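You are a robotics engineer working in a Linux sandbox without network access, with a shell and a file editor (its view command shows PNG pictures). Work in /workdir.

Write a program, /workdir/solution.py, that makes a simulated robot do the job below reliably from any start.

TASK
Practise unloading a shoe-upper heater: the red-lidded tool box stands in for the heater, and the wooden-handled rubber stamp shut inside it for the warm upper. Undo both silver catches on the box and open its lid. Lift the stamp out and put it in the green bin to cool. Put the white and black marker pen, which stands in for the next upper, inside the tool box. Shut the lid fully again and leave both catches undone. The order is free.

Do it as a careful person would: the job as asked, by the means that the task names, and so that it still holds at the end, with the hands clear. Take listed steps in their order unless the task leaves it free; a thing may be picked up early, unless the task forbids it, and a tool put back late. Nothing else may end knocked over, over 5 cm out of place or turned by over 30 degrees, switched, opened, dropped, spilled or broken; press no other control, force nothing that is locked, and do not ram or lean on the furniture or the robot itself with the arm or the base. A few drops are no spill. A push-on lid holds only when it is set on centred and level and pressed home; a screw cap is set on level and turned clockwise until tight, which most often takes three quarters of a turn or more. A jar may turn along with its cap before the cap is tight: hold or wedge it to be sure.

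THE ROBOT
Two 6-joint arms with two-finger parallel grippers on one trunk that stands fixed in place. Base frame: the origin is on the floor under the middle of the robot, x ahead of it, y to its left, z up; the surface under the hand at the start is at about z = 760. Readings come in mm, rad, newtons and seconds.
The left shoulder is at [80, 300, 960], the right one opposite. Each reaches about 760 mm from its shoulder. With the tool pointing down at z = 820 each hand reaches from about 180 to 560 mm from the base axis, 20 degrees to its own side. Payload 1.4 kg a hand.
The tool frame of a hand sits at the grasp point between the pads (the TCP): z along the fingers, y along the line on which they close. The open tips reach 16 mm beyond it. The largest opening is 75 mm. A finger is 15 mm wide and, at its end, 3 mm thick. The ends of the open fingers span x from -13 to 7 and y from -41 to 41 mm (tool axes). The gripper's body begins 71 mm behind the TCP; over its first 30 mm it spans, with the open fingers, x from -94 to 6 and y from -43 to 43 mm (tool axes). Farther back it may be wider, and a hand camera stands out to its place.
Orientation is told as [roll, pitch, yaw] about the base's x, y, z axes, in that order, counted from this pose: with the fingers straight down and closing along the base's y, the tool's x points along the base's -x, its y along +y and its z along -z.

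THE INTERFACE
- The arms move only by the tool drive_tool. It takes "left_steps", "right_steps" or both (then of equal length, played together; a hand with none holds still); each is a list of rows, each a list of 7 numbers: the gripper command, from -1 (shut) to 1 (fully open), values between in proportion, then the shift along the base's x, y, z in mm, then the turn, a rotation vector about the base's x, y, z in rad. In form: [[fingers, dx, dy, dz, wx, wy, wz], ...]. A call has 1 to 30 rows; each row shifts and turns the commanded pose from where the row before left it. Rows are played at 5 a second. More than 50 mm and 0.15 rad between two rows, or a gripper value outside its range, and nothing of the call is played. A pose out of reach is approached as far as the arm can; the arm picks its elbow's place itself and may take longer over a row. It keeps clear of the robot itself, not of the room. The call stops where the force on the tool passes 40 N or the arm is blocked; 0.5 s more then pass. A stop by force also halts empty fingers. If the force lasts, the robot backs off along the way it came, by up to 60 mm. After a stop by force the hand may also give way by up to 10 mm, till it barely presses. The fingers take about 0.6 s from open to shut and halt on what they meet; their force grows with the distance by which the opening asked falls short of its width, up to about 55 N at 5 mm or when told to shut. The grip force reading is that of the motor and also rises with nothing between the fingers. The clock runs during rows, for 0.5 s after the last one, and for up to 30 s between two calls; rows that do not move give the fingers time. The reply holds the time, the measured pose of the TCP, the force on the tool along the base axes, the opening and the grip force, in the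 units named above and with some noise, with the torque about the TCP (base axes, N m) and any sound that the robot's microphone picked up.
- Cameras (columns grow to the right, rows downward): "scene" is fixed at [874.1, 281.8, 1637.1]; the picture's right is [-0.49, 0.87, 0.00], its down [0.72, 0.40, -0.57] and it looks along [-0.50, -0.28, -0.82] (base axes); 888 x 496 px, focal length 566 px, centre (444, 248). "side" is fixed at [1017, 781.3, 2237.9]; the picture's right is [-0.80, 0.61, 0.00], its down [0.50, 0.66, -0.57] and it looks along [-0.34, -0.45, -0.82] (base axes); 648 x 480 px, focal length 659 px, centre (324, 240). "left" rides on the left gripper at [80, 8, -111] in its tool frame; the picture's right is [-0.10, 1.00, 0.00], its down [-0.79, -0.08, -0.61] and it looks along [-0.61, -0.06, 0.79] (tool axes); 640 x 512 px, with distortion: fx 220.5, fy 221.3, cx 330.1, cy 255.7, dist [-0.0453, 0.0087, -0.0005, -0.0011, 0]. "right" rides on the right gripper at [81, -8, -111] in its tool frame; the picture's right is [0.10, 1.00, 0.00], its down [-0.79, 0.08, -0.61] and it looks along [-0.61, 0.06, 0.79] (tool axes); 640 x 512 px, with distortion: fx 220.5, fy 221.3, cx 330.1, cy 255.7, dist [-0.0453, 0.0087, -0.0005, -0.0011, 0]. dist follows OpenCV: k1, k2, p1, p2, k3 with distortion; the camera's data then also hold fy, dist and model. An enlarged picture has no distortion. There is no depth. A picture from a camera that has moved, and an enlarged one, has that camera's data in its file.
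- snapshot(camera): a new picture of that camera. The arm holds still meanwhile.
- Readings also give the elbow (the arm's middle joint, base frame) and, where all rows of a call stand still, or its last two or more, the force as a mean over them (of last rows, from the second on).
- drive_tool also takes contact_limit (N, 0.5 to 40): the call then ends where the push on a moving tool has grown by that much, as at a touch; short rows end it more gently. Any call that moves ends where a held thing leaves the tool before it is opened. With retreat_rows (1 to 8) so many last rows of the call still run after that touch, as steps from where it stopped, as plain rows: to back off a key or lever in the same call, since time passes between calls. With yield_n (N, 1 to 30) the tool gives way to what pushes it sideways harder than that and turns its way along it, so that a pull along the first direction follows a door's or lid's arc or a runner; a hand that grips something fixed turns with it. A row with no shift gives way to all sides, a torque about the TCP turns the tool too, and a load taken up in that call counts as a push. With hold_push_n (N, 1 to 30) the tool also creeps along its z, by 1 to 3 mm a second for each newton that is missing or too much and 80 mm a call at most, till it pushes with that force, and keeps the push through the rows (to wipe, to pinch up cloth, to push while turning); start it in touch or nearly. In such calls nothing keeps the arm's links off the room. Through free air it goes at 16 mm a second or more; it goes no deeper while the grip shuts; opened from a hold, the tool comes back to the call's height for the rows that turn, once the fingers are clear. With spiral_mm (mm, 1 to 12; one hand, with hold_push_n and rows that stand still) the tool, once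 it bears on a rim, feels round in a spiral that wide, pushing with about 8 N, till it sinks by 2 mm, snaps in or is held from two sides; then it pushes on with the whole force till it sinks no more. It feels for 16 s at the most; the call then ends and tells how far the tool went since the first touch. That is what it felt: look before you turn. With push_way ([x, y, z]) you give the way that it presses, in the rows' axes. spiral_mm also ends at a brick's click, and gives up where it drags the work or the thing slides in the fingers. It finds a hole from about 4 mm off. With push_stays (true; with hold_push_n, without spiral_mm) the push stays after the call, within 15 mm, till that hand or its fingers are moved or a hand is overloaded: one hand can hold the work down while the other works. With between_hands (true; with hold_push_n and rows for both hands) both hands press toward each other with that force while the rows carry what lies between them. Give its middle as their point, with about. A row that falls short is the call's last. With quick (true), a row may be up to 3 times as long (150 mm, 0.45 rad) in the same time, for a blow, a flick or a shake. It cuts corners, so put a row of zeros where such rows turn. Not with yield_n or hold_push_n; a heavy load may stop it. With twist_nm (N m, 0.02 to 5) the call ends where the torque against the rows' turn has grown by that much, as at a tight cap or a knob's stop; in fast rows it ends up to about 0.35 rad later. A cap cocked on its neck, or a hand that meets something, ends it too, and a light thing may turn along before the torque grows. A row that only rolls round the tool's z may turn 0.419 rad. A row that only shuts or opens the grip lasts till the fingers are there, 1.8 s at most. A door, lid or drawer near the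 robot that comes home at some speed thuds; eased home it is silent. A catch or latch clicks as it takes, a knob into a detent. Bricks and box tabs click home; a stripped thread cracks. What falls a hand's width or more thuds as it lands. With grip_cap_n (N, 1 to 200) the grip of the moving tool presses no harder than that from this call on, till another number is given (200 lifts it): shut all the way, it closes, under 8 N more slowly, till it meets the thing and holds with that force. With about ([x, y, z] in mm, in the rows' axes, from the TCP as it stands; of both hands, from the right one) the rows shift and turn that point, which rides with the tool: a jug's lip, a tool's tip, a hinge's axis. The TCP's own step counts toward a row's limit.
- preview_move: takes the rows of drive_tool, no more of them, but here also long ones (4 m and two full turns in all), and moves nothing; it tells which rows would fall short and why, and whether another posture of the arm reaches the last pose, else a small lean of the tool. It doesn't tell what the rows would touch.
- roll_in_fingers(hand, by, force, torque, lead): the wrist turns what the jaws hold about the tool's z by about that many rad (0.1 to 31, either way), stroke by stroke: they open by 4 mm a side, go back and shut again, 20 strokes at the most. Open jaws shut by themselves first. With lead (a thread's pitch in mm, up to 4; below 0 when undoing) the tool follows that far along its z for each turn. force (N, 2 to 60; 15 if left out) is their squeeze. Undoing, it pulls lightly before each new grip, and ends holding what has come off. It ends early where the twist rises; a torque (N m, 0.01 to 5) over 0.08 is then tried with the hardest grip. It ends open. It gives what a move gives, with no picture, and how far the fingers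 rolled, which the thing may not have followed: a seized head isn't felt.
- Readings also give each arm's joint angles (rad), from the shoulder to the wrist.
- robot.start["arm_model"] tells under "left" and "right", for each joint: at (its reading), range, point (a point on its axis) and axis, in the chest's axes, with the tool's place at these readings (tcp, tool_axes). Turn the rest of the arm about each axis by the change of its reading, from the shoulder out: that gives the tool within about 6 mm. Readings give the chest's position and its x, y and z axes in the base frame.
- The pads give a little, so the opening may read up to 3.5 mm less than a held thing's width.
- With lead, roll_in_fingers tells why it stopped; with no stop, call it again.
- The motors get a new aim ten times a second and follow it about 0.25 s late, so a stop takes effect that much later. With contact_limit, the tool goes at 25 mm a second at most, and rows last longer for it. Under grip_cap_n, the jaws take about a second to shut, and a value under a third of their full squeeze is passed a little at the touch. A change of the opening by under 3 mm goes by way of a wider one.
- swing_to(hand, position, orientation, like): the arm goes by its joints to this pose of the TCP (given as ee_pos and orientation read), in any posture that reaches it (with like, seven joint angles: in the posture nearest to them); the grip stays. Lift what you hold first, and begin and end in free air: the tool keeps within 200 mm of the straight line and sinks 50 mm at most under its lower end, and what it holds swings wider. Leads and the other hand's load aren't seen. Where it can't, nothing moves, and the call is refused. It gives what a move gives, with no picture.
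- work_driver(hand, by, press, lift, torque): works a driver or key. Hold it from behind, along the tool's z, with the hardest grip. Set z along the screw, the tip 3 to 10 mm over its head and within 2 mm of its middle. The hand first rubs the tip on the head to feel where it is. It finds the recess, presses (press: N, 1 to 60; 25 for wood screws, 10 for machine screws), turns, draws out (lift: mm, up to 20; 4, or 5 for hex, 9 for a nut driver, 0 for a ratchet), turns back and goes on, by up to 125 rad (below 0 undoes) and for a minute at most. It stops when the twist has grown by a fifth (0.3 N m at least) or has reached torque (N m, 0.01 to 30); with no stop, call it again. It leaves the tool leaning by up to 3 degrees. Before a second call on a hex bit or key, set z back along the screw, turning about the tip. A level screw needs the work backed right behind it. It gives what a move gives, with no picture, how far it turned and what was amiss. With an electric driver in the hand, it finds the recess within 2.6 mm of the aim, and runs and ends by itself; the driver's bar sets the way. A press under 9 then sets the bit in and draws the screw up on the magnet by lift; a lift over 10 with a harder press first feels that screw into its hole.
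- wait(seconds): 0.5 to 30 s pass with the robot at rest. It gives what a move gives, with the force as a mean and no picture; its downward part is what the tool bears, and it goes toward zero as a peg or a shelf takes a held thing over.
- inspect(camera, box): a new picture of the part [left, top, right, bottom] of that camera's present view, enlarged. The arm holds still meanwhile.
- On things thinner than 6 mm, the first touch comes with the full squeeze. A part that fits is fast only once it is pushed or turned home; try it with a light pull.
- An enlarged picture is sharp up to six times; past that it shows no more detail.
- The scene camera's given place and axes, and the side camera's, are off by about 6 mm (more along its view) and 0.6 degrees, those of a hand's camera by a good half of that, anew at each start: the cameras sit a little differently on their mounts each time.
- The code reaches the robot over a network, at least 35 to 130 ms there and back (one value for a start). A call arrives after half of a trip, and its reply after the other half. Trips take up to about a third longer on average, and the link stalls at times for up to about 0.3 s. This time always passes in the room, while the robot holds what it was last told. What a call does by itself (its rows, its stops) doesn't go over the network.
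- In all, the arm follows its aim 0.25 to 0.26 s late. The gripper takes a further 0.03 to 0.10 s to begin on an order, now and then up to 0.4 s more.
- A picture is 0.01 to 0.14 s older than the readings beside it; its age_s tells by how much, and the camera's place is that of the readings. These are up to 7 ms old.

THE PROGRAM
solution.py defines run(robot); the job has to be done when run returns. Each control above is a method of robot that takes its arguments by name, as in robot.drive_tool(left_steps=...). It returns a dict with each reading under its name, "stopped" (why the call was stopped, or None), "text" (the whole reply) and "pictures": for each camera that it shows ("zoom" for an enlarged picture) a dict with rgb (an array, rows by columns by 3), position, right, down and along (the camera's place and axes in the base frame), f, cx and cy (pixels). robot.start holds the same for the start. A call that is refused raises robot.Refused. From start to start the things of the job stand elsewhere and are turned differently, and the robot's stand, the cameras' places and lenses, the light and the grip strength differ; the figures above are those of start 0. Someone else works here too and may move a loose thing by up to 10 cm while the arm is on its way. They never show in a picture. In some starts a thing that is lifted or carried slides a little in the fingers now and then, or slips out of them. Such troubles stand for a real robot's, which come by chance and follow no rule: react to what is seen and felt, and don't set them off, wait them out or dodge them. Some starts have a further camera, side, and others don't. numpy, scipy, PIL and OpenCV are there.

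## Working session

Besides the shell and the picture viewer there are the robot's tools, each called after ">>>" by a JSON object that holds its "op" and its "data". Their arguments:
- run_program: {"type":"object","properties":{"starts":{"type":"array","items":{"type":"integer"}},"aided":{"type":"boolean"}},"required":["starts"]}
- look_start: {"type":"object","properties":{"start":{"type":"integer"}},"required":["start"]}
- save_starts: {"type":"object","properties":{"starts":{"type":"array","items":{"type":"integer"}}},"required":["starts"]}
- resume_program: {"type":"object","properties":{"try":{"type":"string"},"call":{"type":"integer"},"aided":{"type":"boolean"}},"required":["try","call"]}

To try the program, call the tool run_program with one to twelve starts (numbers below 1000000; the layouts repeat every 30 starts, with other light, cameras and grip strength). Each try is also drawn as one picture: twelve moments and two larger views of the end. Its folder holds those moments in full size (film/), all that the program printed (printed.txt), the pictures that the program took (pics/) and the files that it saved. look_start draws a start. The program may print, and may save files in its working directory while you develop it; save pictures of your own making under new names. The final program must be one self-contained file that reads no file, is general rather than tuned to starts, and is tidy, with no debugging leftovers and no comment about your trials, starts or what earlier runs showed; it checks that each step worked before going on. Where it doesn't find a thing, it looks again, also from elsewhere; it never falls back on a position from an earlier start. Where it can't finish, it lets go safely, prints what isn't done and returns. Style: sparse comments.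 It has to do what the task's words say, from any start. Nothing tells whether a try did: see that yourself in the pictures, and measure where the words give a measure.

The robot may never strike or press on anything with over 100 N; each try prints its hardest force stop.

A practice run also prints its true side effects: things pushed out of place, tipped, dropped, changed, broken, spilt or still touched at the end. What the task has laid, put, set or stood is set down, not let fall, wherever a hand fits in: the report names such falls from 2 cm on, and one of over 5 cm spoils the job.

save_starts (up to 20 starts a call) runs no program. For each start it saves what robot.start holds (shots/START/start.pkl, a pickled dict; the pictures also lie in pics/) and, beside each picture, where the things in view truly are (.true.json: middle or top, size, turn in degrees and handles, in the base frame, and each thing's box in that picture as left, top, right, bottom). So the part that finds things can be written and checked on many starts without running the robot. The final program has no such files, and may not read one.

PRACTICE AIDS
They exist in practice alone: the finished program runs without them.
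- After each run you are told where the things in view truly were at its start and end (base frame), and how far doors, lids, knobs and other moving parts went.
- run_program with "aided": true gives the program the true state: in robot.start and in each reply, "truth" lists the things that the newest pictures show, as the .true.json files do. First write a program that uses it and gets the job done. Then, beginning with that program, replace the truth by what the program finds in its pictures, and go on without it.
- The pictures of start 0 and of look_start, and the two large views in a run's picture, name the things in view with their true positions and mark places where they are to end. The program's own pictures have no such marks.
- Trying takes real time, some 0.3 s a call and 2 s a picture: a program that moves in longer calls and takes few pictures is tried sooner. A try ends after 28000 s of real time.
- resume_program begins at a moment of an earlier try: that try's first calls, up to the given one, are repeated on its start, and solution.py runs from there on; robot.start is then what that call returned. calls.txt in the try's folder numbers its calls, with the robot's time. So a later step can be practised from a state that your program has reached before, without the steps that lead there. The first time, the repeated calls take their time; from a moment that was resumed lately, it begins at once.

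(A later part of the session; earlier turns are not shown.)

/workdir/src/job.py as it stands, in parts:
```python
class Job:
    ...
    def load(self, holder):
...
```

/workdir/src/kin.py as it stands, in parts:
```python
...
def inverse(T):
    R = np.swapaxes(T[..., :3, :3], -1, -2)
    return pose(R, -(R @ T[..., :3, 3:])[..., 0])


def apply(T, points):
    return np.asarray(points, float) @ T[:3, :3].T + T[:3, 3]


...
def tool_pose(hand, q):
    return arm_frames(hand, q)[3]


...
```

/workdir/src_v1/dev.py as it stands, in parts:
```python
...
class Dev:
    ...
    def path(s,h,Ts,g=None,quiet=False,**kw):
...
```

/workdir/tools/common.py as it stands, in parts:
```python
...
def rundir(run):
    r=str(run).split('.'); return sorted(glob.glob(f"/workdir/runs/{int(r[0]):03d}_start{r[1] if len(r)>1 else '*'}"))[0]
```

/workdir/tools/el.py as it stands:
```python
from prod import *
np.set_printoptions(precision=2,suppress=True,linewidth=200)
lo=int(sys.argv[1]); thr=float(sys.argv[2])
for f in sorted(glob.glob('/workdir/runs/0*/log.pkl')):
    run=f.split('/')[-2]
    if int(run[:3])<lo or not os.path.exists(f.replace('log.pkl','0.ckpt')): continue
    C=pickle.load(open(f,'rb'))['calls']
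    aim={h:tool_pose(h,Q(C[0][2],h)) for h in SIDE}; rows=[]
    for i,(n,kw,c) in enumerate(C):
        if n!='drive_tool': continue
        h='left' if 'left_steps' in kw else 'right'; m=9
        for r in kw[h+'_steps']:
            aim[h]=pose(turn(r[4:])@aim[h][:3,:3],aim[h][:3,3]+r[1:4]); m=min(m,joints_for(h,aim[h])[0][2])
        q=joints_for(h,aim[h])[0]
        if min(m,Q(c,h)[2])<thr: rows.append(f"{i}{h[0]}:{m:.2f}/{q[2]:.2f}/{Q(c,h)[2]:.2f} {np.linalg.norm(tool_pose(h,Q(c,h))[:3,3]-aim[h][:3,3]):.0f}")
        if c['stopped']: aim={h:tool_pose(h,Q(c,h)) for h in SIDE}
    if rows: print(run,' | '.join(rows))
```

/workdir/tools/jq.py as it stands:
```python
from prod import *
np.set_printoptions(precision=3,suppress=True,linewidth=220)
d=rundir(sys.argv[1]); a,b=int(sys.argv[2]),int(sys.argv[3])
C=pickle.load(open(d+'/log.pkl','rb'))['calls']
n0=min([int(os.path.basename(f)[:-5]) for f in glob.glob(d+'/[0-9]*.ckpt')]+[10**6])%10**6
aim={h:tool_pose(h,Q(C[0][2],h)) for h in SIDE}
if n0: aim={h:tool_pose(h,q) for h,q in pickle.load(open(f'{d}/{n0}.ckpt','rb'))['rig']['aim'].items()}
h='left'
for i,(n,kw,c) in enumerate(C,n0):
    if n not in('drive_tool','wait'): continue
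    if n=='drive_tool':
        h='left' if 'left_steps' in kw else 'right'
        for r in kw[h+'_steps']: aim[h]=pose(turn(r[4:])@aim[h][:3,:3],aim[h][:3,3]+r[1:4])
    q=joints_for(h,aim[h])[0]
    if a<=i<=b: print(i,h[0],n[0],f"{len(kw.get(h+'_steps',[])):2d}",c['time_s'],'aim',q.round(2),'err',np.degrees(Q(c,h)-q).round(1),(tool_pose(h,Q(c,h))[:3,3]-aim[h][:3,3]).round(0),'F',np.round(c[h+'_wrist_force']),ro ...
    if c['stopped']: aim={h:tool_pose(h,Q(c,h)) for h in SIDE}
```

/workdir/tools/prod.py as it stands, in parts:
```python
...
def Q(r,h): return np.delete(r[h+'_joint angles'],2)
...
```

```bash
cd /workdir/tools && cat > lf.py <<'E'
from prod import *
import re
np.set_printoptions(precision=1,suppress=True,linewidth=200)
for f in sorted(glob.glob('/workdir/runs/0*/notes.txt')):
    r=f.split('/')[-2]; d=os.path.dirname(f)
    if int(r[:3])<int(sys.argv[1]): continue
    txt=open(f).read(); ns=[int(m[1]) for m in re.finditer(r"(?m)^(\d+) @ \('lift', 4\)",txt)]
    if not ns: continue
    L=pickle.load(open(d+'/log.pkl','rb')); n0=min([int(os.path.basename(f)[:-5]) for f in glob.glob(d+'/[0-9]*.ckpt')]+[10**6])%10**6
    for n1 in ns:
        m=re.search(rf"(?m)^{n1+3} @ \('carry', 32.*depth (\d+)",txt); out=[]
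        for n in range(n1-3,n1+3):
            name,kw,c=L['calls'][n-n0]; h='left'
            if name!='drive_tool': continue
            v=[v for v in L['views'] if v['n']<=n][-1]; B=v['box']
            now=[x[2] for x in L['calls'][:v['n']-n0+1] if 'left_opening' in x[2]][-1]
            T=inverse(B)@tool_pose(h,Q(c,h)+v['q'][h]-Q(now,h)); tip=apply(T,[0,-np.sign(T[2,1])*37.5,16])
            lid=[t for t in c.get('truth',[]) if t['name']=='tool box lid']
            if n==n1-3: p0=np.array(lid[0]['pivot']) if lid else 0
            out.append(f"{tip[1]:6.1f} {tip[2]:3.0f} t{np.degrees(np.arccos(-T[2,2])):2.0f} "+(f"a{lid[0]['now']:4.1f} b{(np.array(lid[0]['pivot'])-p0)@B[:3,1]:2.0f}" if lid else ''))
        print(r[1:3]+'.'+r[9:].ljust(3),' | '.join(out),'D',m and m[1])
E
python3 lf.py 32
```

```text
32.10  -105.5 112 t72 a-0.0 b 0 | -102.4 115 t72 a-0.0 b 0 | -102.3 129 t73 a 0.6 b 1 | -100.9 142 t73 a 4.0 b 1 |  -99.0 160 t82 a 9.6 b 1 |  -89.3 190 t90 a17.9 b 1 D 14
32.11  -106.4 114 t72 a-0.0 b 0 | -105.5 114 t72 a-0.0 b 0 | -105.3 119 t72 a-0.0 b 1 | -104.3 133 t71 a 1.9 b 1 |  -99.9 157 t81 a 8.7 b 1 |  -91.4 187 t89 a17.3 b 1 D 16
32.12  -104.8 114 t72 a-0.0 b 0 | -103.9 115 t72 a-0.0 b 0 | -103.0 125 t73 a 0.0 b 1 | -102.1 137 t72 a 3.3 b 1 |  -98.8 158 t82 a 9.4 b 1 |  -90.8 189 t89 a18.3 b 1 D 14
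32.13  -105.0 112 t72 a-0.0 b 0 | -104.6 113 t72 a-0.0 b 0 | -103.8 123 t72 a-0.0 b 1 | -103.1 137 t72 a 3.2 b 1 | -100.3 158 t81 a 9.1 b 1 |  -91.8 188 t89 a17.6 b 1 D 15
32.14  -104.5 115 t72 a-0.0 b 0 | -104.1 116 t72 a-0.0 b 0 | -103.4 126 t72 a 0.1 b 0 | -102.3 137 t72 a 2.9 b 0 |  -99.1 160 t81 a 9.9 b 0 |  -91.6 189 t89 a17.8 b 0 D 16
32.6   -105.7 112 t72 a-0.0 b 0 | -103.5 114 t72 a-0.0 b 0 | -102.3 127 t73 a 0.6 b 0 | -101.2 140 t73 a 4.1 b 0 |  -99.6 160 t82 a 9.7 b 0 |  -92.0 190 t89 a17.5 b 0 D 4
32.6   -106.2 114 t72 a-0.0 b 0 | -103.4 116 t72 a-0.0 b 0 | -102.9 125 t73 a 0.2 b 0 | -101.9 139 t72 a 4.1 b 0 |  -98.7 161 t82 a10.3 b 0 |  -91.9 192 t90 a19.0 b 0 D 13
32.7   -105.7 116 t72 a-0.0 b 0 | -104.5 117 t72 a-0.0 b 0 | -104.3 125 t72 a-0.0 b 0 | -103.3 136 t72 a 2.7 b 0 |  -99.9 160 t81 a 9.4 b 0 |  -91.0 188 t89 a17.6 b 0 D 15
32.9   -104.9 113 t72 a-0.0 b 0 | -103.5 115 t72 a-0.0 b 0 | -102.5 126 t72 a-0.0 b 0 | -102.2 136 t72 a 3.0 b 0 |  -98.5 162 t82 a10.5 b 0 |  -90.8 191 t89 a18.4 b 0 D 14
33.6   -105.6 114 t72 a-0.0 b 0 | -102.8 117 t72 a-0.0 b 0 | -102.7 125 t73 a 0.2 b 0 | -101.9 138 t72 a 3.6 b 0 |  -99.8 161 t82 a 9.6 b 0 |  -91.5 192 t90 a18.2 b 1 D 5
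33.6   -106.4 113 t72 a-0.0 b 0 | -103.9 114 t72 a-0.0 b 0 | -102.9 126 t73 a 0.6 b 0 | -102.4 139 t72 a 4.2 b 0 |  -99.6 161 t82 a10.3 b 0 |  -91.3 192 t90 a19.3 b 0 D 13
34.15  -105.7 115 t72 a-0.0 b 0 | -103.0 116 t72 a-0.0 b 0 | -102.7 127 t73 a 0.6 b 0 | -102.2 136 t72 a 3.1 b 0 |  -98.6 162 t82 a10.3 b 0 |  -91.3 187 t89 a17.4 b 0 D 13
34.16  -105.5 114 t72 a-0.0 b 0 | -105.2 114 t72 a-0.0 b 0 | -104.7 119 t72 a-0.0 b 1 | -104.3 132 t71 a 1.8 b 1 | -100.5 157 t81 a 8.8 b 1 |  -90.9 190 t89 a17.9 b 1 D 15
34.17  -105.9 112 t72 a-0.0 b 0 | -105.0 113 t72 a-0.0 b 0 | -104.7 121 t72 a-0.0 b 0 | -103.9 135 t72 a 1.9 b 0 | -100.6 157 t81 a 8.6 b 0 |  -91.7 187 t89 a17.1 b 0 D 14
34.18  -106.1 115 t72 a-0.0 b 0 | -103.4 115 t72 a-0.0 b 0 | -103.4 127 t73 a 0.4 b 0 | -102.8 139 t72 a 3.6 b 0 |  -99.8 161 t82 a 9.7 b 0 |  -91.5 189 t89 a17.7 b 0 D 14
34.20  -106.9 113 t72 a-0.0 b 0 | -106.7 113 t72 a-0.0 b 1 | -106.0 121 t72 a-0.0 b 1 | -105.5 134 t72 a 1.6 b 1 | -101.2 159 t82 a 8.8 b 1 |  -91.5 189 t90 a18.0 b 1 D 14
34.27  -104.3 112 t72 a-0.0 b 0 | -103.4 112 t72 a-0.0 b 0 | -103.3 118 t72 a-0.0 b 0 | -102.1 134 t72 a 2.2 b 1 |  -97.3 160 t82 a10.0 b 1 |  -88.0 187 t90 a17.5 b 1 D 20
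34.27  -104.0 113 t73 a-0.0 b 0 | -102.9 113 t72 a-0.0 b 0 | -103.5 119 t72 a-0.0 b 0 | -102.1 133 t72 a 2.1 b 1 |  -96.2 163 t83 a10.5 b 1 |  -89.0 190 t90 a18.3 b 1 D 18
35.19  -105.9 113 t72 a-0.0 b 0 | -104.0 114 t72 a-0.0 b 0 | -103.4 126 t72 a 0.1 b 0 | -103.0 136 t72 a 2.7 b 0 |  -99.5 162 t82 a10.2 b 0 |  -91.4 189 t89 a17.9 b 0 D 14
35.21  -106.9 114 t72 a-0.0 b 0 | -104.0 116 t72 a-0.0 b 0 | -103.0 126 t72 a 0.1 b 0 | -102.9 138 t72 a 3.2 b 0 |  -99.5 160 t82 a 9.7 b 0 |  -90.5 191 t90 a18.7 b 0 D 15
35.22  -105.2 115 t72 a-0.0 b 0 | -104.1 115 t72 a-0.0 b 0 | -103.3 122 t72 a-0.0 b 1 | -103.4 135 t72 a 2.6 b 1 |  -98.8 160 t82 a 9.8 b 1 |  -90.4 192 t90 a18.9 b 1 D 14
35.23  -106.0 114 t72 a-0.0 b 0 | -105.2 115 t72 a-0.0 b 0 | -104.9 123 t72 a-0.0 b 0 | -104.0 134 t72 a 1.6 b 0 | -100.4 157 t81 a 8.3 b 0 |  -90.5 189 t90 a17.8 b 1 D 14
35.24  -105.0 113 t72 a-0.0 b 0 | -100.6 118 t73 a-0.0 b 0 |  -92.2 155 t78 a-0.0 b 0 |  -90.9 173 t78 a-0.0 b 0 | -147.9 122 t72 a-0.0 b 0 | -148.6 121 t72 a-0.0 b 0 D None
35.24  -104.3 113 t72 a-0.0 b 0 | -101.1 117 t73 a-0.0 b 0 |  -89.9 155 t77 a-0.0 b 0 |  -90.3 169 t78 a-0.0 b 0 | -148.1 120 t72 a-0.0 b 0 | -148.1 120 t72 a-0.0 b 0 D None
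35.24  -104.7 114 t72 a-0.0 b 0 | -102.2 115 t72 a-0.0 b 0 |  -89.0 155 t77 a-0.0 b 0 |  -90.6 169 t78 a-0.0 b 0 | -146.5 122 t72 a-0.0 b 0 | -146.6 122 t72 a-0.0 b 0 D None
35.24  -102.4 113 t72 a-0.0 b 0 | -101.1 116 t72 a-0.0 b 0 |  -92.8 148 t77 a-0.0 b 0 |  -88.0 173 t79 a-0.0 b 0 | -147.1 122 t72 a-0.0 b 0 | -147.1 122 t72 a-0.0 b 0 D None
35.24  -104.1 113 t72 a-0.0 b 0 | -102.0 117 t72 a-0.0 b 0 |  -90.1 154 t77 a-0.0 b 0 |  -87.4 173 t78 a-0.0 b 0 | -147.1 121 t72 a-0.0 b 0 | -147.1 121 t72 a-0.0 b 0 D None
35.24  -104.9 114 t72 a-0.0 b 0 | -101.5 116 t73 a-0.0 b 0 |  -90.6 156 t78 a-0.0 b 0 |  -89.7 170 t78 a-0.0 b 0 | -147.1 121 t72 a-0.0 b 0 | -147.1 121 t72 a-0.0 b 0 D None
35.24  -104.0 114 t72 a-0.0 b 0 | -100.8 118 t72 a-0.0 b 0 |  -90.9 152 t77 a-0.0 b 0 |  -89.4 169 t78 a-0.0 b 0 | -145.6 120 t72 a-0.0 b 0 | -146.0 121 t72 a-0.0 b 0 D None
35.24  -105.2 114 t72 a-0.0 b 0 | -102.6 116 t72 a-0.0 b 0 |  -91.1 157 t78 a-0.0 b 0 |  -90.9 170 t78 a-0.0 b 0 | -146.6 121 t72 a-0.0 b 0 | -146.6 121 t72 a-0.0 b 0 D None
35.24  -104.5 115 t72 a-0.0 b 0 | -102.9 117 t72 a-0.0 b 0 |  -92.8 153 t77 a-0.0 b 0 |  -87.0 173 t78 a-0.0 b 0 | -145.9 120 t71 a-0.0 b 0 | -145.9 120 t71 a-0.0 b 0 D None
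35.24  -102.7 115 t72 a-0.0 b 0 | -102.8 115 t72 a-0.0 b 0 |  -92.0 153 t77 a-0.0 b 0 |  -87.9 170 t78 a-0.0 b 0 | -146.0 121 t72 a-0.0 b 0 | -146.2 121 t71 a-0.0 b 0 D None
35.26  -104.8 114 t72 a-0.0 b 0 | -104.3 115 t72 a-0.0 b 0 | -103.9 122 t72 a-0.0 b 0 | -102.8 141 t72 a 4.2 b 0 |  -99.6 162 t82 a10.3 b 0 |  -91.2 191 t90 a18.6 b 0 D 12
35.28  -105.6 113 t72 a-0.0 b 0 | -103.5 114 t72 a-0.0 b 0 | -103.4 125 t72 a 0.0 b 0 | -103.2 135 t72 a 2.9 b 0 |  -99.6 160 t82 a 9.5 b 0 |  -90.7 189 t89 a18.1 b 0 D 15
35.57  -104.1 110 t72 a-0.0 b 0 | -103.5 111 t72 a-0.0 b 0 | -102.9 121 t72 a-0.0 b 0 | -102.7 135 t72 a 2.3 b 0 |  -99.6 158 t82 a 9.4 b 0 |  -90.0 189 t90 a18.4 b 0 D 15
36.0   -104.5 113 t72 a-0.0 b 0 | -103.8 114 t72 a-0.0 b 0 | -103.5 121 t72 a-0.0 b 0 | -102.9 136 t72 a 2.5 b 0 |  -99.8 159 t82 a 9.1 b 0 |  -90.3 187 t89 a17.2 b 0 D 15
36.24  -103.3 122 t72 a-0.0 b 0 | -103.0 122 t72 a-0.0 b 0 | -102.6 127 t72 a 0.8 b 0 | -102.2 138 t71 a 4.0 b 0 |  -94.2 173 t83 a13.9 b 0 | -142.4 149 t72 a-0.0 b 0 D None
36.24  -103.5 119 t72 a-0.0 b 0 | -103.8 119 t72 a-0.0 b 0 | -103.2 126 t72 a 0.4 b 0 | -102.1 136 t71 a 3.1 b 0 |  -95.1 169 t82 a12.7 b 0 |  -86.8 198 t90 a20.6 b 0 D 13
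36.25  -105.3 113 t72 a-0.0 b 0 | -104.6 114 t72 a-0.0 b 1 | -104.4 120 t72 a-0.0 b 1 | -103.3 138 t72 a 3.1 b 1 | -100.4 159 t82 a 9.3 b 1 |  -91.6 188 t89 a17.8 b 1 D 15
36.26  -106.3 115 t72 a-0.0 b 0 | -104.5 116 t72 a-0.0 b 0 | -103.4 127 t73 a 0.7 b 0 | -103.1 139 t72 a 3.8 b 0 |  -99.9 162 t82 a10.3 b 0 |  -91.4 190 t90 a18.3 b 0 D 15
36.27  -104.1 112 t72 a-0.0 b 0 | -104.0 112 t72 a-0.0 b 0 | -103.8 120 t72 a-0.0 b 1 | -103.0 133 t72 a 2.1 b 1 |  -98.8 158 t82 a 9.2 b 1 |  -90.3 187 t90 a17.5 b 1 D 18
36.29  -104.9 114 t72 a-0.0 b 0 | -104.6 114 t72 a-0.0 b 0 | -103.8 122 t72 a-0.0 b 0 | -103.1 136 t72 a 3.4 b 0 |  -98.7 160 t81 a10.0 b 0 |  -92.1 188 t89 a17.7 b 0 D 14
36.87  -105.5 111 t72 a-0.0 b 0 | -103.8 113 t72 a-0.0 b 0 | -102.8 128 t73 a 0.3 b 0 | -102.3 139 t73 a 3.4 b 0 |  -99.1 160 t82 a 9.4 b 0 |  -92.1 188 t89 a17.6 b 0 D 14
39.24  -103.7 114 t72 a-0.0 b 0 | -104.0 113 t72 a-0.0 b 0 | -103.5 122 t72 a-0.0 b 0 | -102.7 133 t72 a 2.6 b 0 |  -99.0 159 t82 a 9.4 b 0 |  -90.2 189 t89 a17.8 b 0 D 16
39.28  -105.1 113 t72 a-0.0 b 0 | -103.7 114 t72 a-0.0 b 0 | -103.4 124 t72 a-0.0 b 0 | -102.6 136 t72 a 2.7 b 0 |  -98.6 162 t82 a 9.9 b 0 |  -91.1 189 t90 a18.0 b 0 D 14
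39.34  -104.9 114 t72 a-0.0 b 0 | -104.1 115 t72 a-0.0 b 0 | -103.1 123 t72 a-0.0 b 0 | -103.9 128 t71 a 0.2 b 0 | -112.7 120 t75 a-0.0 b-1 D None
39.34  -104.5 115 t72 a-0.0 b 0 | -104.0 115 t72 a-0.0 b 0 | -103.4 126 t72 a-0.0 b 1 | -104.5 129 t71 a 0.1 b 1 | -108.6 130 t77 a 0.2 b-0 | -147.1 144 t72 a-0.0 b-1 D None
39.34  -105.2 115 t72 a-0.0 b 0 | -103.4 114 t72 a-0.0 b 0 | -102.3 127 t73 a 0.1 b 0 | -104.7 128 t71 a 0.2 b 0 |  -97.6 170 t84 a-0.0 b 2 |  -93.5 180 t88 a 0.1 b 4 D 1
39.34  -107.1 115 t72 a-0.0 b 0 | -103.8 116 t72 a-0.0 b 0 | -103.3 127 t73 a 0.1 b 0 | -104.8 128 t71 a 0.2 b 0 |  -98.2 173 t84 a-0.0 b 1 | -147.2 146 t72 a-0.0 b 1 D None
39.34  -106.5 114 t72 a-0.0 b 0 | -104.4 116 t72 a-0.0 b 0 | -103.7 126 t72 a 0.0 b 0 | -104.9 128 t70 a 0.2 b 0 |  -98.3 169 t83 a-0.0 b 2 |  -91.2 196 t91 a-0.0 b 5 D 0
39.34  -107.9 113 t72 a-0.0 b 0 | -103.8 117 t72 a-0.0 b 0 | -102.9 126 t73 a 0.1 b 0 | -105.2 129 t71 a 0.2 b 0 |  -98.2 168 t83 a-0.0 b 1 |  -91.6 204 t92 a-0.0 b 3 D 0
39.34  -107.5 115 t72 a-0.0 b 0 | -104.4 118 t72 a-0.0 b 0 | -103.1 128 t73 a 0.4 b 1 | -102.4 141 t72 a 3.8 b 1 | -100.4 162 t82 a10.4 b 1 |  -91.6 191 t89 a18.0 b 1 D 13
39.48  -106.1 115 t72 a-0.0 b 0 | -103.6 116 t72 a-0.0 b 0 | -103.4 127 t73 a 0.1 b 0 | -102.9 137 t72 a 3.3 b 0 | -100.3 162 t82 a10.3 b 0 |  -90.5 192 t90 a18.7 b 0 D 15
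40.117 -106.0 115 t72 a-0.0 b 0 | -106.1 114 t72 a-0.0 b 0 | -105.7 120 t72 a-0.0 b 0 | -105.1 135 t72 a 2.7 b 0 | -100.8 160 t81 a 9.5 b 0 |  -91.1 190 t89 a18.0 b 0 D 14
40.24   -68.7 183 t79 a-0.0 b 0 |  -68.0 183 t79 a-0.0 b 0 |  -62.0 186 t78 a-0.0 b 0 |  -60.0 208 t79 a-0.0 b 0 | -120.6 152 t73 a-0.0 b 0 | -120.6 152 t73 a-0.0 b 0 D None
40.24  -104.1 114 t72 a-0.0 b 0 | -103.2 115 t72 a-0.0 b 0 | -103.2 125 t73 a 0.1 b 0 | -102.9 134 t72 a 2.5 b 0 |  -98.9 160 t82 a10.1 b 0 |  -90.6 191 t90 a18.2 b 0 D 14
40.34  -107.8 114 t72 a-0.0 b 0 | -105.6 114 t72 a-0.0 b 1 | -104.5 121 t72 a-0.0 b 2 | -103.4 134 t72 a 1.5 b 2 | -100.4 156 t81 a 8.3 b 2 |  -92.3 185 t89 a16.3 b 2 D 14
40.39  -105.7 114 t72 a-0.0 b 0 | -104.6 114 t72 a-0.0 b 0 | -103.7 125 t72 a 0.1 b 1 | -103.1 137 t72 a 3.2 b 1 |  -99.2 161 t82 a 9.9 b 1 |  -91.7 190 t90 a18.1 b 1 D 14
40.47  -105.4 114 t72 a-0.0 b 0 | -105.5 114 t72 a-0.0 b 0 | -105.0 122 t72 a-0.0 b 0 | -104.5 134 t72 a 1.7 b 0 | -100.2 159 t82 a 9.0 b 0 |  -92.2 185 t89 a16.7 b 0 D 16
40.54  -105.0 115 t72 a-0.0 b 0 | -102.6 117 t72 a-0.0 b 0 | -100.5 128 t73 a 0.4 b 0 | -100.2 138 t72 a 3.4 b 0 |  -98.7 163 t82 a 9.6 b 0 |  -90.9 193 t90 a18.1 b 0 D 2
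40.54  -106.8 114 t72 a-0.0 b 0 | -101.6 119 t73 a-0.0 b 0 | -100.6 129 t74 a 1.0 b 0 | -100.0 145 t73 a 5.1 b 0 |  -98.5 164 t82 a10.1 b 0 |  -91.2 192 t90 a17.5 b 0 D 1
40.54  -105.3 114 t72 a-0.0 b 0 | -101.3 117 t72 a-0.0 b 0 | -101.1 129 t73 a 0.8 b 0 | -100.8 139 t72 a 3.9 b 0 |  -97.8 168 t83 a11.2 b 0 |  -90.3 193 t90 a18.2 b 0 D 2
40.54  -105.4 116 t72 a-0.0 b 0 | -101.2 118 t73 a-0.0 b 0 | -100.8 129 t73 a 0.8 b 0 | -100.2 142 t73 a 4.6 b 0 |  -97.8 168 t83 a11.1 b 0 |  -89.7 196 t90 a18.5 b 1 D 3
40.54  -105.4 114 t72 a-0.0 b 0 | -102.2 116 t72 a-0.0 b 0 | -101.5 128 t73 a 0.7 b 0 | -101.4 139 t73 a 3.8 b 0 |  -97.7 164 t82 a10.7 b 0 |  -89.6 194 t90 a18.9 b 0 D 13
```

```bash
cd /workdir/tools && python3 jq.py 40.24 158 167; python3 jq.py 40.24 244 273; python3 jq.py 40.54 293 299; python3 el.py 40 0.58; python3 - <<'E'
from prod import *
for f in sorted(glob.glob('/workdir/runs/0[34]*/log.pkl')):
    for i,(n,kw,c) in enumerate(pickle.load(open(f,'rb'))['calls']):
        for l in c.get('text','').split('\n'):
            if 'out of reach' in l: print(f.split('/')[-2],i,l[:250])
E
```

```text
158 l d  8 220.0 aim [ 0.53  0.7   1.62 -0.86  1.33 -1.51] err [-0.3 -0.1  1.3  2.4 -0.1  0.1] [  0.   4. -20.] F [-5.  3. -0.] 24 
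159 l d  3 221.6 aim [ 0.53  0.7   1.62 -0.86  1.33 -1.51] err [-0.2  0.2  1.2  1.6  0.   0.1] [  0.   3. -19.] F [-2.  2. -0.] 19 
160 l d 12 224.6 aim [ 0.55  0.85  1.32 -0.66  1.35 -1.52] err [-0.2 -1.2  1.   1.3 -0.1  0.3] [-1.  4.  1.] F [-9.  8.  2.] 8 
161 l d  9 226.9 aim [ 0.56  0.93  1.07 -0.41  1.36 -1.54] err [-0.2 -1.4  0.4  1.6  0.3  0.3] [-1.  4.  7.] F [-11.   6.   1.] 8 
162 l d  8 229.1 aim [ 0.57  1.05  0.8  -0.18  1.36 -1.55] err [-0.3 -1.7  0.6  2.   0.6  0.3] [-0.  7.  7.] F [-8.  5.  2.] 8 
163 l d  8 231.3 aim [ 0.58  1.17  0.54 -0.04  1.37 -1.56] err [-0.4  3.  -4.3  8.1  0.4  0.3] [  2.   6. -37.] F [11. -6.  2.] 9 
164 l d  3 232.7 aim [ 0.58  1.17  0.54 -0.04  1.37 -1.56] err [-0.2  2.3 -4.3  2.3  0.3  0.3] [ 3.  2. -3.] F [ 7. -4.  1.] 50 
165 l d 12 235.7 aim [ 0.54  0.73  1.28 -0.34  1.33 -1.55] err [ 0.3  1.   1.3 -0.5  0.4  0.1] [ -1.  -2. -20.] F [-4.  2. -4.] 50 
166 l d  3 236.8 aim [ 0.54  0.73  1.28 -0.34  1.33 -1.55] err [ 0.2  1.   1.4 -0.4  0.3  0.1] [ -1.  -1. -21.] F [-5.  2. -3.] 50 
167 l d 13 240.0 aim [ 0.49  0.36  1.89 -0.55  1.27 -1.56] err [ 0.3  1.1 -0.9  0.8  0.5  0.3] [ 3. -3. -7.] F [ 4. -3. -0.] 50 
244 r d  7 367.3 aim [0.06 0.14 1.83 0.55 0.81 0.07] err [ 0.   0.8 -0.4  0.9  0.7  0.2] [ 0. -1. -5.] F [ 0.  2. -2.] 32 
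245 r d  3 368.9 aim [0.06 0.14 1.83 0.55 0.81 0.07] err [ 0.   0.7 -0.4  0.8  0.7 -0. ] [ 0. -1. -4.] F [ 1.  1. -0.] 75 
246 r d 12 372.1 aim [-0.13 -0.18  1.56  1.25  1.61 -0.04] err [ 0.3  0.6 -0.3  0.3  0.1  0.5] [ 1.  1. -2.] F [-1. -0. -4.] 75 
247 l d 27 378.1 aim [ 0.53  0.99  0.92  0.86  1.34 -1.66] err [-0.1 -0.7  0.2 -0.  -0.3  0.3] [1. 0. 5.] F [-8.  5. -1.] 16 
248 l w  0 379.4 aim [ 0.53  0.99  0.92  0.86  1.34 -1.66] err [-0.1 -0.7  0.2 -0.  -0.3  0.3] [1. 0. 5.] F [-2.  2. -0.] 16 
251 l d  8 383.4 aim [ 0.56  1.26  0.61  0.88  1.35 -1.63] err [-0.2  0.9 -3.   2.8 -0.4 -0.4] [-0.  1.  4.] F [ 2. -1.  1.] 16 
252 l w  0 384.8 aim [ 0.56  1.26  0.61  0.88  1.35 -1.63] err [-0.2  1.  -3.   2.4 -0.4 -0.4] [1. 0. 4.] F [ 5. -2.  0.] 16 
255 l d  8 389.0 aim [ 0.57  1.36  0.54  0.83  1.36 -1.62] err [-0.2  3.8 -6.5  4.5 -0.3 -0.3] [-3.  3. -8.] F [ 9. -5. -2.] 16 
256 l d  1 389.7 aim [ 0.57  1.37  0.54  0.85  1.35 -1.62] err [-0.2 -2.1  0.3 -3.9 -0.  -0.5] [19. -9. 28.] F [-2.  2.  3.] 16 
257 l d 11 392.5 aim [ 0.52  0.98  0.91  0.87  1.33 -1.67] err [ 0.3  1.1  1.1 -0.5 -0.2 -0.3] [ -6.  -1. -17.] F [-1.  0. -4.] 16 
258 l w  0 394.1 aim [ 0.52  0.98  0.91  0.87  1.33 -1.67] err [ 0.3  1.1  0.6 -0.1 -0.2 -0.3] [ -5.  -1. -14.] F [-4.  2. -3.] 16 
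261 l d  8 398.4 aim [ 0.56  1.26  0.61  0.88  1.35 -1.63] err [-0.2  0.6 -2.8  1.9 -0.6 -0.6] [ 2. -1.  7.] F [ 6. -2.  2.] 16 
262 l w  0 399.7 aim [ 0.56  1.26  0.61  0.88  1.35 -1.63] err [-0.2  0.6 -2.4  2.  -0.6 -0.6] [1. 0. 4.] F [ 4. -2.  1.] 16 
265 l d  1 403.5 aim [ 0.56  1.24  0.65  0.85  1.36 -1.62] err [-0.2  0.4 -0.6  0.9 -0.4 -0.6] [-1.  2. -2.] F [-0.  1. -1.] 16 
266 l d  1 404.3 aim [ 0.56  1.25  0.62  0.87  1.34 -1.62] err [-0.1  1.7 -3.   2.5  0.1 -0.3] [-1.  2. -4.] F [ 4. -2. -0.] 16 
267 l d  1 405.0 aim [ 0.55  1.22  0.65  0.85  1.34 -1.64] err [-0.1  1.8 -1.8  1.7 -0.1  0.2] [ -3.   3. -11.] F [-6.  4. -2.] 16 
268 l d  1 405.8 aim [ 0.55  1.22  0.65  0.85  1.35 -1.64] err [ 0.   1.3 -1.4  1.1 -0.   0.2] [-2.  1. -7.] F [ 4. -2. -1.] 16 
269 l d  1 406.6 aim [ 0.55  1.25  0.62  0.87  1.34 -1.64] err [ 0.  -0.4 -0.1 -0.1  0.3  0.1] [ 2. -0.  5.] F [ 8. -5. -0.] 16 
270 l d  9 409.1 aim [ 0.57  1.36  0.54  0.83  1.36 -1.62] err [-0.3  0.7 -2.9  0.4 -0.2 -0.3] [ 7. -2.  9.] F [ 6. -4.  0.] 16 
271 l d  1 409.9 aim [ 0.57  1.37  0.54  0.86  1.35 -1.62] err [-0.2 -0.7 -1.3 -1.8  0.4 -0.3] [14. -5. 19.] F [ 2. -1.  2.] 16 
272 l d  3 411.0 aim [ 0.57  1.37  0.54  0.86  1.35 -1.62] err [-0.3 -0.3 -1.8 -0.2  0.4 -0.3] [10. -2. 14.] F [-3.  1.  2.] 17 
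273 l d  4 412.6 aim [ 0.57  1.37  0.54  0.86  1.35 -1.62] err [-0.2  0.4 -3.4 -0.8  0.3 -0.6] [16. -7. 19.] F [-3.  1.  1.] 33 
293 l d 11 455.0 aim [ 0.54  0.8   1.43 -0.73  1.3  -1.5 ] err [-0.1 -0.6  0.3  0.1 -0.   0.3] [-1.  2.  3.] F [-6.  3.  0.] 9 
294 l d  8 457.2 aim [ 0.55  0.86  1.21 -0.48  1.31 -1.53] err [-0.1 -0.9  0.6 -0.5 -0.1  0.4] [-2.  2.  7.] F [-7.  4. -0.] 9 
295 l d  8 459.4 aim [ 0.56  0.97  0.94 -0.25  1.33 -1.55] err [-0.  -0.9  0.5 -0.1 -0.2  0.4] [-2.  1.  7.] F [-12.   8.   1.] 10 
296 l d  9 462.2 aim [ 0.57  1.16  0.55 -0.03  1.34 -1.55] err [ 0.  -0.1 -0.7 -0.2 -0.1  0.4] [-0. -0.  7.] F [10. -6.  4.] 13 
297 l d  3 463.6 aim [ 0.57  1.16  0.55 -0.03  1.34 -1.55] err [ 0.   0.3 -0.8  0.2 -0.1  0.3] [ 0. -1.  2.] F [ 8. -5.  1.] 50 
298 l d 12 466.6 aim [ 0.53  0.71  1.32 -0.36  1.28 -1.55] err [0.4 1.2 1.4 0.3 0.9 0.1] [ -1.  -1. -27.] F [-5.  1. -4.] 50 
299 l d  3 467.7 aim [ 0.53  0.71  1.32 -0.36  1.28 -1.55] err [0.4 1.2 0.8 0.3 0.9 0.1] [ -0.  -2. -22.] F [-2.  2. -3.] 50 
040_start117 57r:0.54/0.54/0.53 10 | 58r:0.55/0.55/0.55 26 | 59r:0.55/0.55/0.55 26
040_start24 163l:0.54/0.54/0.47 37 | 164l:0.54/0.54/0.47 5 | 165l:0.54/1.28/1.30 20 | 247l:0.56/0.92/0.93 5 | 251l:0.61/0.61/0.56 5 | 255l:0.54/0.54/0.43 9 | 256l:0.54/0.54/0.55 35 | 257l:0.55/0.91/0.93 18 | 261l:0.61/0.61/0.56 8 | 266l:0.62/0.62/0.56 5 | 270l:0.54/0.54/0.49 12 | 271l:0.54/0.54/0.52 24 | 272l:0.54/0.54/0.51 18 | 273l:0.54/0.54/0.48 25 | 274l:0.55/0.91/0.93 17
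040_start34 169r:0.54/0.54/0.55 9 | 170r:0.54/0.54/0.53 23 | 171r:0.54/0.54/0.53 21 | 172r:0.55/0.98/0.98 11
040_start39 129l:0.54/0.70/0.71 8 | 388l:0.62/0.62/0.55 4 | 493l:0.59/0.59/0.58 10
040_start54 296l:0.55/0.55/0.53 7 | 297l:0.55/0.55/0.53 2 | 298l:0.58/1.32/1.34 27 | 381l:0.55/0.55/0.57 6 | 385l:0.54/0.54/0.47 6 | 389l:0.54/0.54/0.56 3 | 390l:0.54/0.54/0.48 6 | 391l:0.54/0.54/0.55 6 | 392l:0.54/0.54/0.46 2 | 393l:0.55/0.55/0.57 2 | 394l:0.54/0.54/0.55 9 | 395l:0.54/0.54/0.54 19 | 396l:0.54/0.54/0.48 21 | 397l:0.54/0.54/0.49 23 | 398l:0.54/0.55/0.60 9 | 399l:0.55/0.55/0.55 6 | 403l:0.55/1.50/1.48 4
032_start9 171 left hand out of reach, approached as far as the arm can: row 1 (row 1: the arm can't take that pose from this posture; short by 0.0 mm and 0.07 rad)
035_start57 234 left hand out of reach, approached as far as the arm can: row 1 (row 1: the arm can't take that pose from this posture; short by 0.0 mm and 0.07 rad)
035_start57 250 left hand out of reach, approached as far as the arm can: row 27 (row 27: joint 4 at its end (1 is at the shoulder); short by 10.0 mm and 0.07 rad)
035_start57 265 left hand out of reach, approached as far as the arm can: row 2 (row 2: joint 4 at its end (1 is at the shoulder); short by 13.0 mm and 0.0 rad)
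036_start24 113 left hand out of reach, approached as far as the arm can: row 5 (row 5: the arm is stretched; short by 5.0 mm and 0.017 rad)
036_start24 260 right hand out of reach, approached as far as the arm can: row 2 (row 2: joint 4 at its end (1 is at the shoulder); short by 7.0 mm and 0.017 rad)
036_start24 261 right hand out of reach, approached as far as the arm can: row 4 (row 4: joint 4 at its end (1 is at the shoulder); short by 8.0 mm and 0.017 rad)
036_start24 267 right hand out of reach, approached as far as the arm can: row 4 (row 4: joint 4 at its end (1 is at the shoulder); short by 7.0 mm and 0.017 rad)
036_start24 273 right hand out of reach, approached as far as the arm can: row 4 (row 4: joint 4 at its end (1 is at the shoulder); short by 8.0 mm and 0.017 rad)
036_start87 257 left hand out of reach, approached as far as the arm can: row 1 (row 1: the arm can't take that pose from this posture; short by 0.0 mm and 0.07 rad)
040_start39 514 left hand out of reach, approached as far as the arm can: row 1 (row 1: the arm can't take that pose from this posture; short by 0.0 mm and 0.07 rad)
```

```bash
cd /workdir/tools && python3 - <<'E'
from prod import *
for r,a,b in (('39.24',96,106),('40.24',158,167),('40.54',292,299),('39.24',248,253)):
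    C=pickle.load(open(rundir(r)+'/log.pkl','rb'))['calls']
    for i in range(a,b):
        c=C[i][2]; T={t['name']:t for t in c.get('truth',[])}
        print(r,i,c.get('left_ee_pos'),c.get('left_opening'),c.get('left_grasp_force'),c.get('left_torque'),T['tool box lid']['now'],T['tool box lid']['pivot'],T['tool box']['centre'])
    print()
E
```

```text
39.24 96 [623.5, -25.6, 1046.6] 24.1 0.7 [0.08, 0.01, -0.06] 55.3 [648.0, -83.0, 884.0] [571.0, -7.0, 821.0]
39.24 97 [623.6, -25.8, 1045.1] 19.6 9.3 [-0.15, -0.34, -0.03] 55.5 [647.0, -83.0, 884.0] [571.0, -6.0, 821.0]
39.24 98 [649.2, -50.4, 1060.0] 7.5 15.9 [-0.2, -0.22, -0.05] 67.7 [647.0, -83.0, 884.0] [571.0, -6.0, 821.0]
39.24 99 [649.5, -50.0, 1060.1] 7.5 40.4 [-0.1, -0.1, -0.08] 67.7 [647.0, -83.0, 884.0] [571.0, -6.0, 821.0]
39.24 100 [652.9, -54.8, 1061.4] 7.8 40.4 [0.31, 0.66, -0.09] 69.0 [647.0, -83.0, 884.0] [571.0, -6.0, 821.0]
39.24 101 [671.5, -72.2, 1065.5] 7.7 40.2 [0.47, 0.51, 0.03] 75.0 [653.0, -87.0, 884.0] [576.0, -10.0, 821.0]
39.24 102 [684.7, -85.5, 1067.3] 7.7 40.0 [0.54, 0.66, 0.24] 80.3 [653.0, -87.0, 884.0] [576.0, -11.0, 821.0]
39.24 103 [694.0, -96.4, 972.0] 7.7 39.7 [0.55, 0.61, -0.33] 85.6 [653.0, -87.0, 884.0] [576.0, -11.0, 821.0]
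39.24 104 [702.0, -102.7, 1035.4] 50.6 0.1 [0.02, 0.15, 0.09] 105.0 [655.0, -89.0, 884.0] [577.0, -12.0, 824.0]
39.24 105 [638.1, -48.2, 1088.8] 50.6 0.1 [-0.03, -0.14, -0.02] 105.0 [653.0, -87.0, 884.0] [576.0, -11.0, 821.0]

40.24 158 [626.4, -26.2, 1045.3] 23.6 1.7 [-0.01, -0.1, -0.02] 55.0 [653.0, -87.0, 884.0] [576.0, -11.0, 821.0]
40.24 159 [626.4, -27.0, 1045.4] 18.7 9.8 [-0.25, -0.32, -0.06] 55.9 [650.0, -85.0, 884.0] [574.0, -9.0, 821.0]
40.24 160 [657.4, -57.8, 1061.5] 7.9 25.1 [0.46, 0.66, -0.05] 69.3 [651.0, -86.0, 884.0] [574.0, -9.0, 821.0]
40.24 161 [676.9, -75.7, 1065.2] 7.6 25.1 [0.5, 0.66, 0.07] 74.7 [659.0, -91.0, 884.0] [581.0, -15.0, 821.0]
40.24 162 [690.8, -89.5, 1068.2] 7.5 24.0 [0.31, 0.54, 0.06] 80.2 [659.0, -91.0, 884.0] [582.0, -15.0, 821.0]
40.24 163 [703.0, -100.8, 1026.0] 8.6 29.0 [0.7, 1.0, -0.22] 84.2 [659.0, -91.0, 884.0] [582.0, -15.0, 821.0]
40.24 164 [704.9, -104.2, 1058.9] 50.1 0.2 [-0.01, 0.08, 0.04] 105.0 [659.0, -91.0, 884.0] [581.0, -15.0, 821.0]
40.24 165 [649.1, -55.5, 1060.6] 50.1 0.0 [-0.06, -0.1, 0.06] 105.0 [659.0, -91.0, 884.0] [581.0, -15.0, 821.0]
40.24 166 [649.1, -54.9, 1059.7] 50.1 0.1 [-0.06, -0.04, 0.05] 105.0 [659.0, -91.0, 884.0] [581.0, -15.0, 821.0]

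40.54 292 [621.5, -22.7, 1043.1] 15.1 11.3 [-0.13, -0.25, -0.02] 57.5 [650.0, -89.0, 884.0] [576.0, -10.0, 821.0]
40.54 293 [647.2, -49.9, 1059.1] 9.2 7.9 [-0.11, 0.06, -0.04] 68.7 [650.0, -89.0, 884.0] [576.0, -10.0, 821.0]
40.54 294 [664.3, -69.0, 1065.6] 9.2 8.1 [-0.01, 0.06, -0.04] 76.2 [650.0, -89.0, 884.0] [576.0, -10.0, 821.0]
40.54 295 [681.1, -86.8, 1068.3] 10.2 12.9 [0.26, 0.32, -0.05] 83.2 [650.0, -89.0, 884.0] [576.0, -10.0, 821.0]
40.54 296 [700.2, -105.5, 1070.4] 12.9 12.9 [0.12, 0.55, -0.11] 88.9 [650.0, -89.0, 884.0] [576.0, -10.0, 821.0]
40.54 297 [700.6, -105.9, 1064.8] 49.9 0.1 [-0.05, 0.09, 0.01] 105.0 [650.0, -89.0, 884.0] [576.0, -9.0, 821.0]
40.54 298 [644.8, -52.9, 1054.4] 49.9 0.0 [-0.01, 0.0, 0.08] 105.0 [650.0, -89.0, 884.0] [576.0, -9.0, 821.0]

39.24 248 [687.8, -23.7, 1069.4] 45.2 0.1 [-0.02, 0.03, 0.04] 105.0 [660.0, -19.0, 884.0] [583.0, 57.0, 821.0]
39.24 249 [723.5, -56.7, 971.7] 45.5 2.5 [0.11, 0.07, -0.14] 105.0 [661.0, -20.0, 885.0] [584.0, 56.0, 822.0]
39.24 250 [727.2, -59.2, 1061.6] 13.4 24.0 [0.19, 0.07, 0.06] 105.0 [662.0, -21.0, 884.0] [584.0, 55.0, 822.0]
39.24 251 [713.7, -40.1, 1134.6] 12.2 23.4 [-0.05, 0.26, 0.24] 95.6 [662.0, -21.0, 884.0] [584.0, 55.0, 821.0]
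39.24 252 [704.6, -32.6, 1066.5] 12.2 22.8 [0.08, 0.29, 0.23] 96.9 [662.0, -21.0, 884.0] [584.0, 55.0, 821.0]
```

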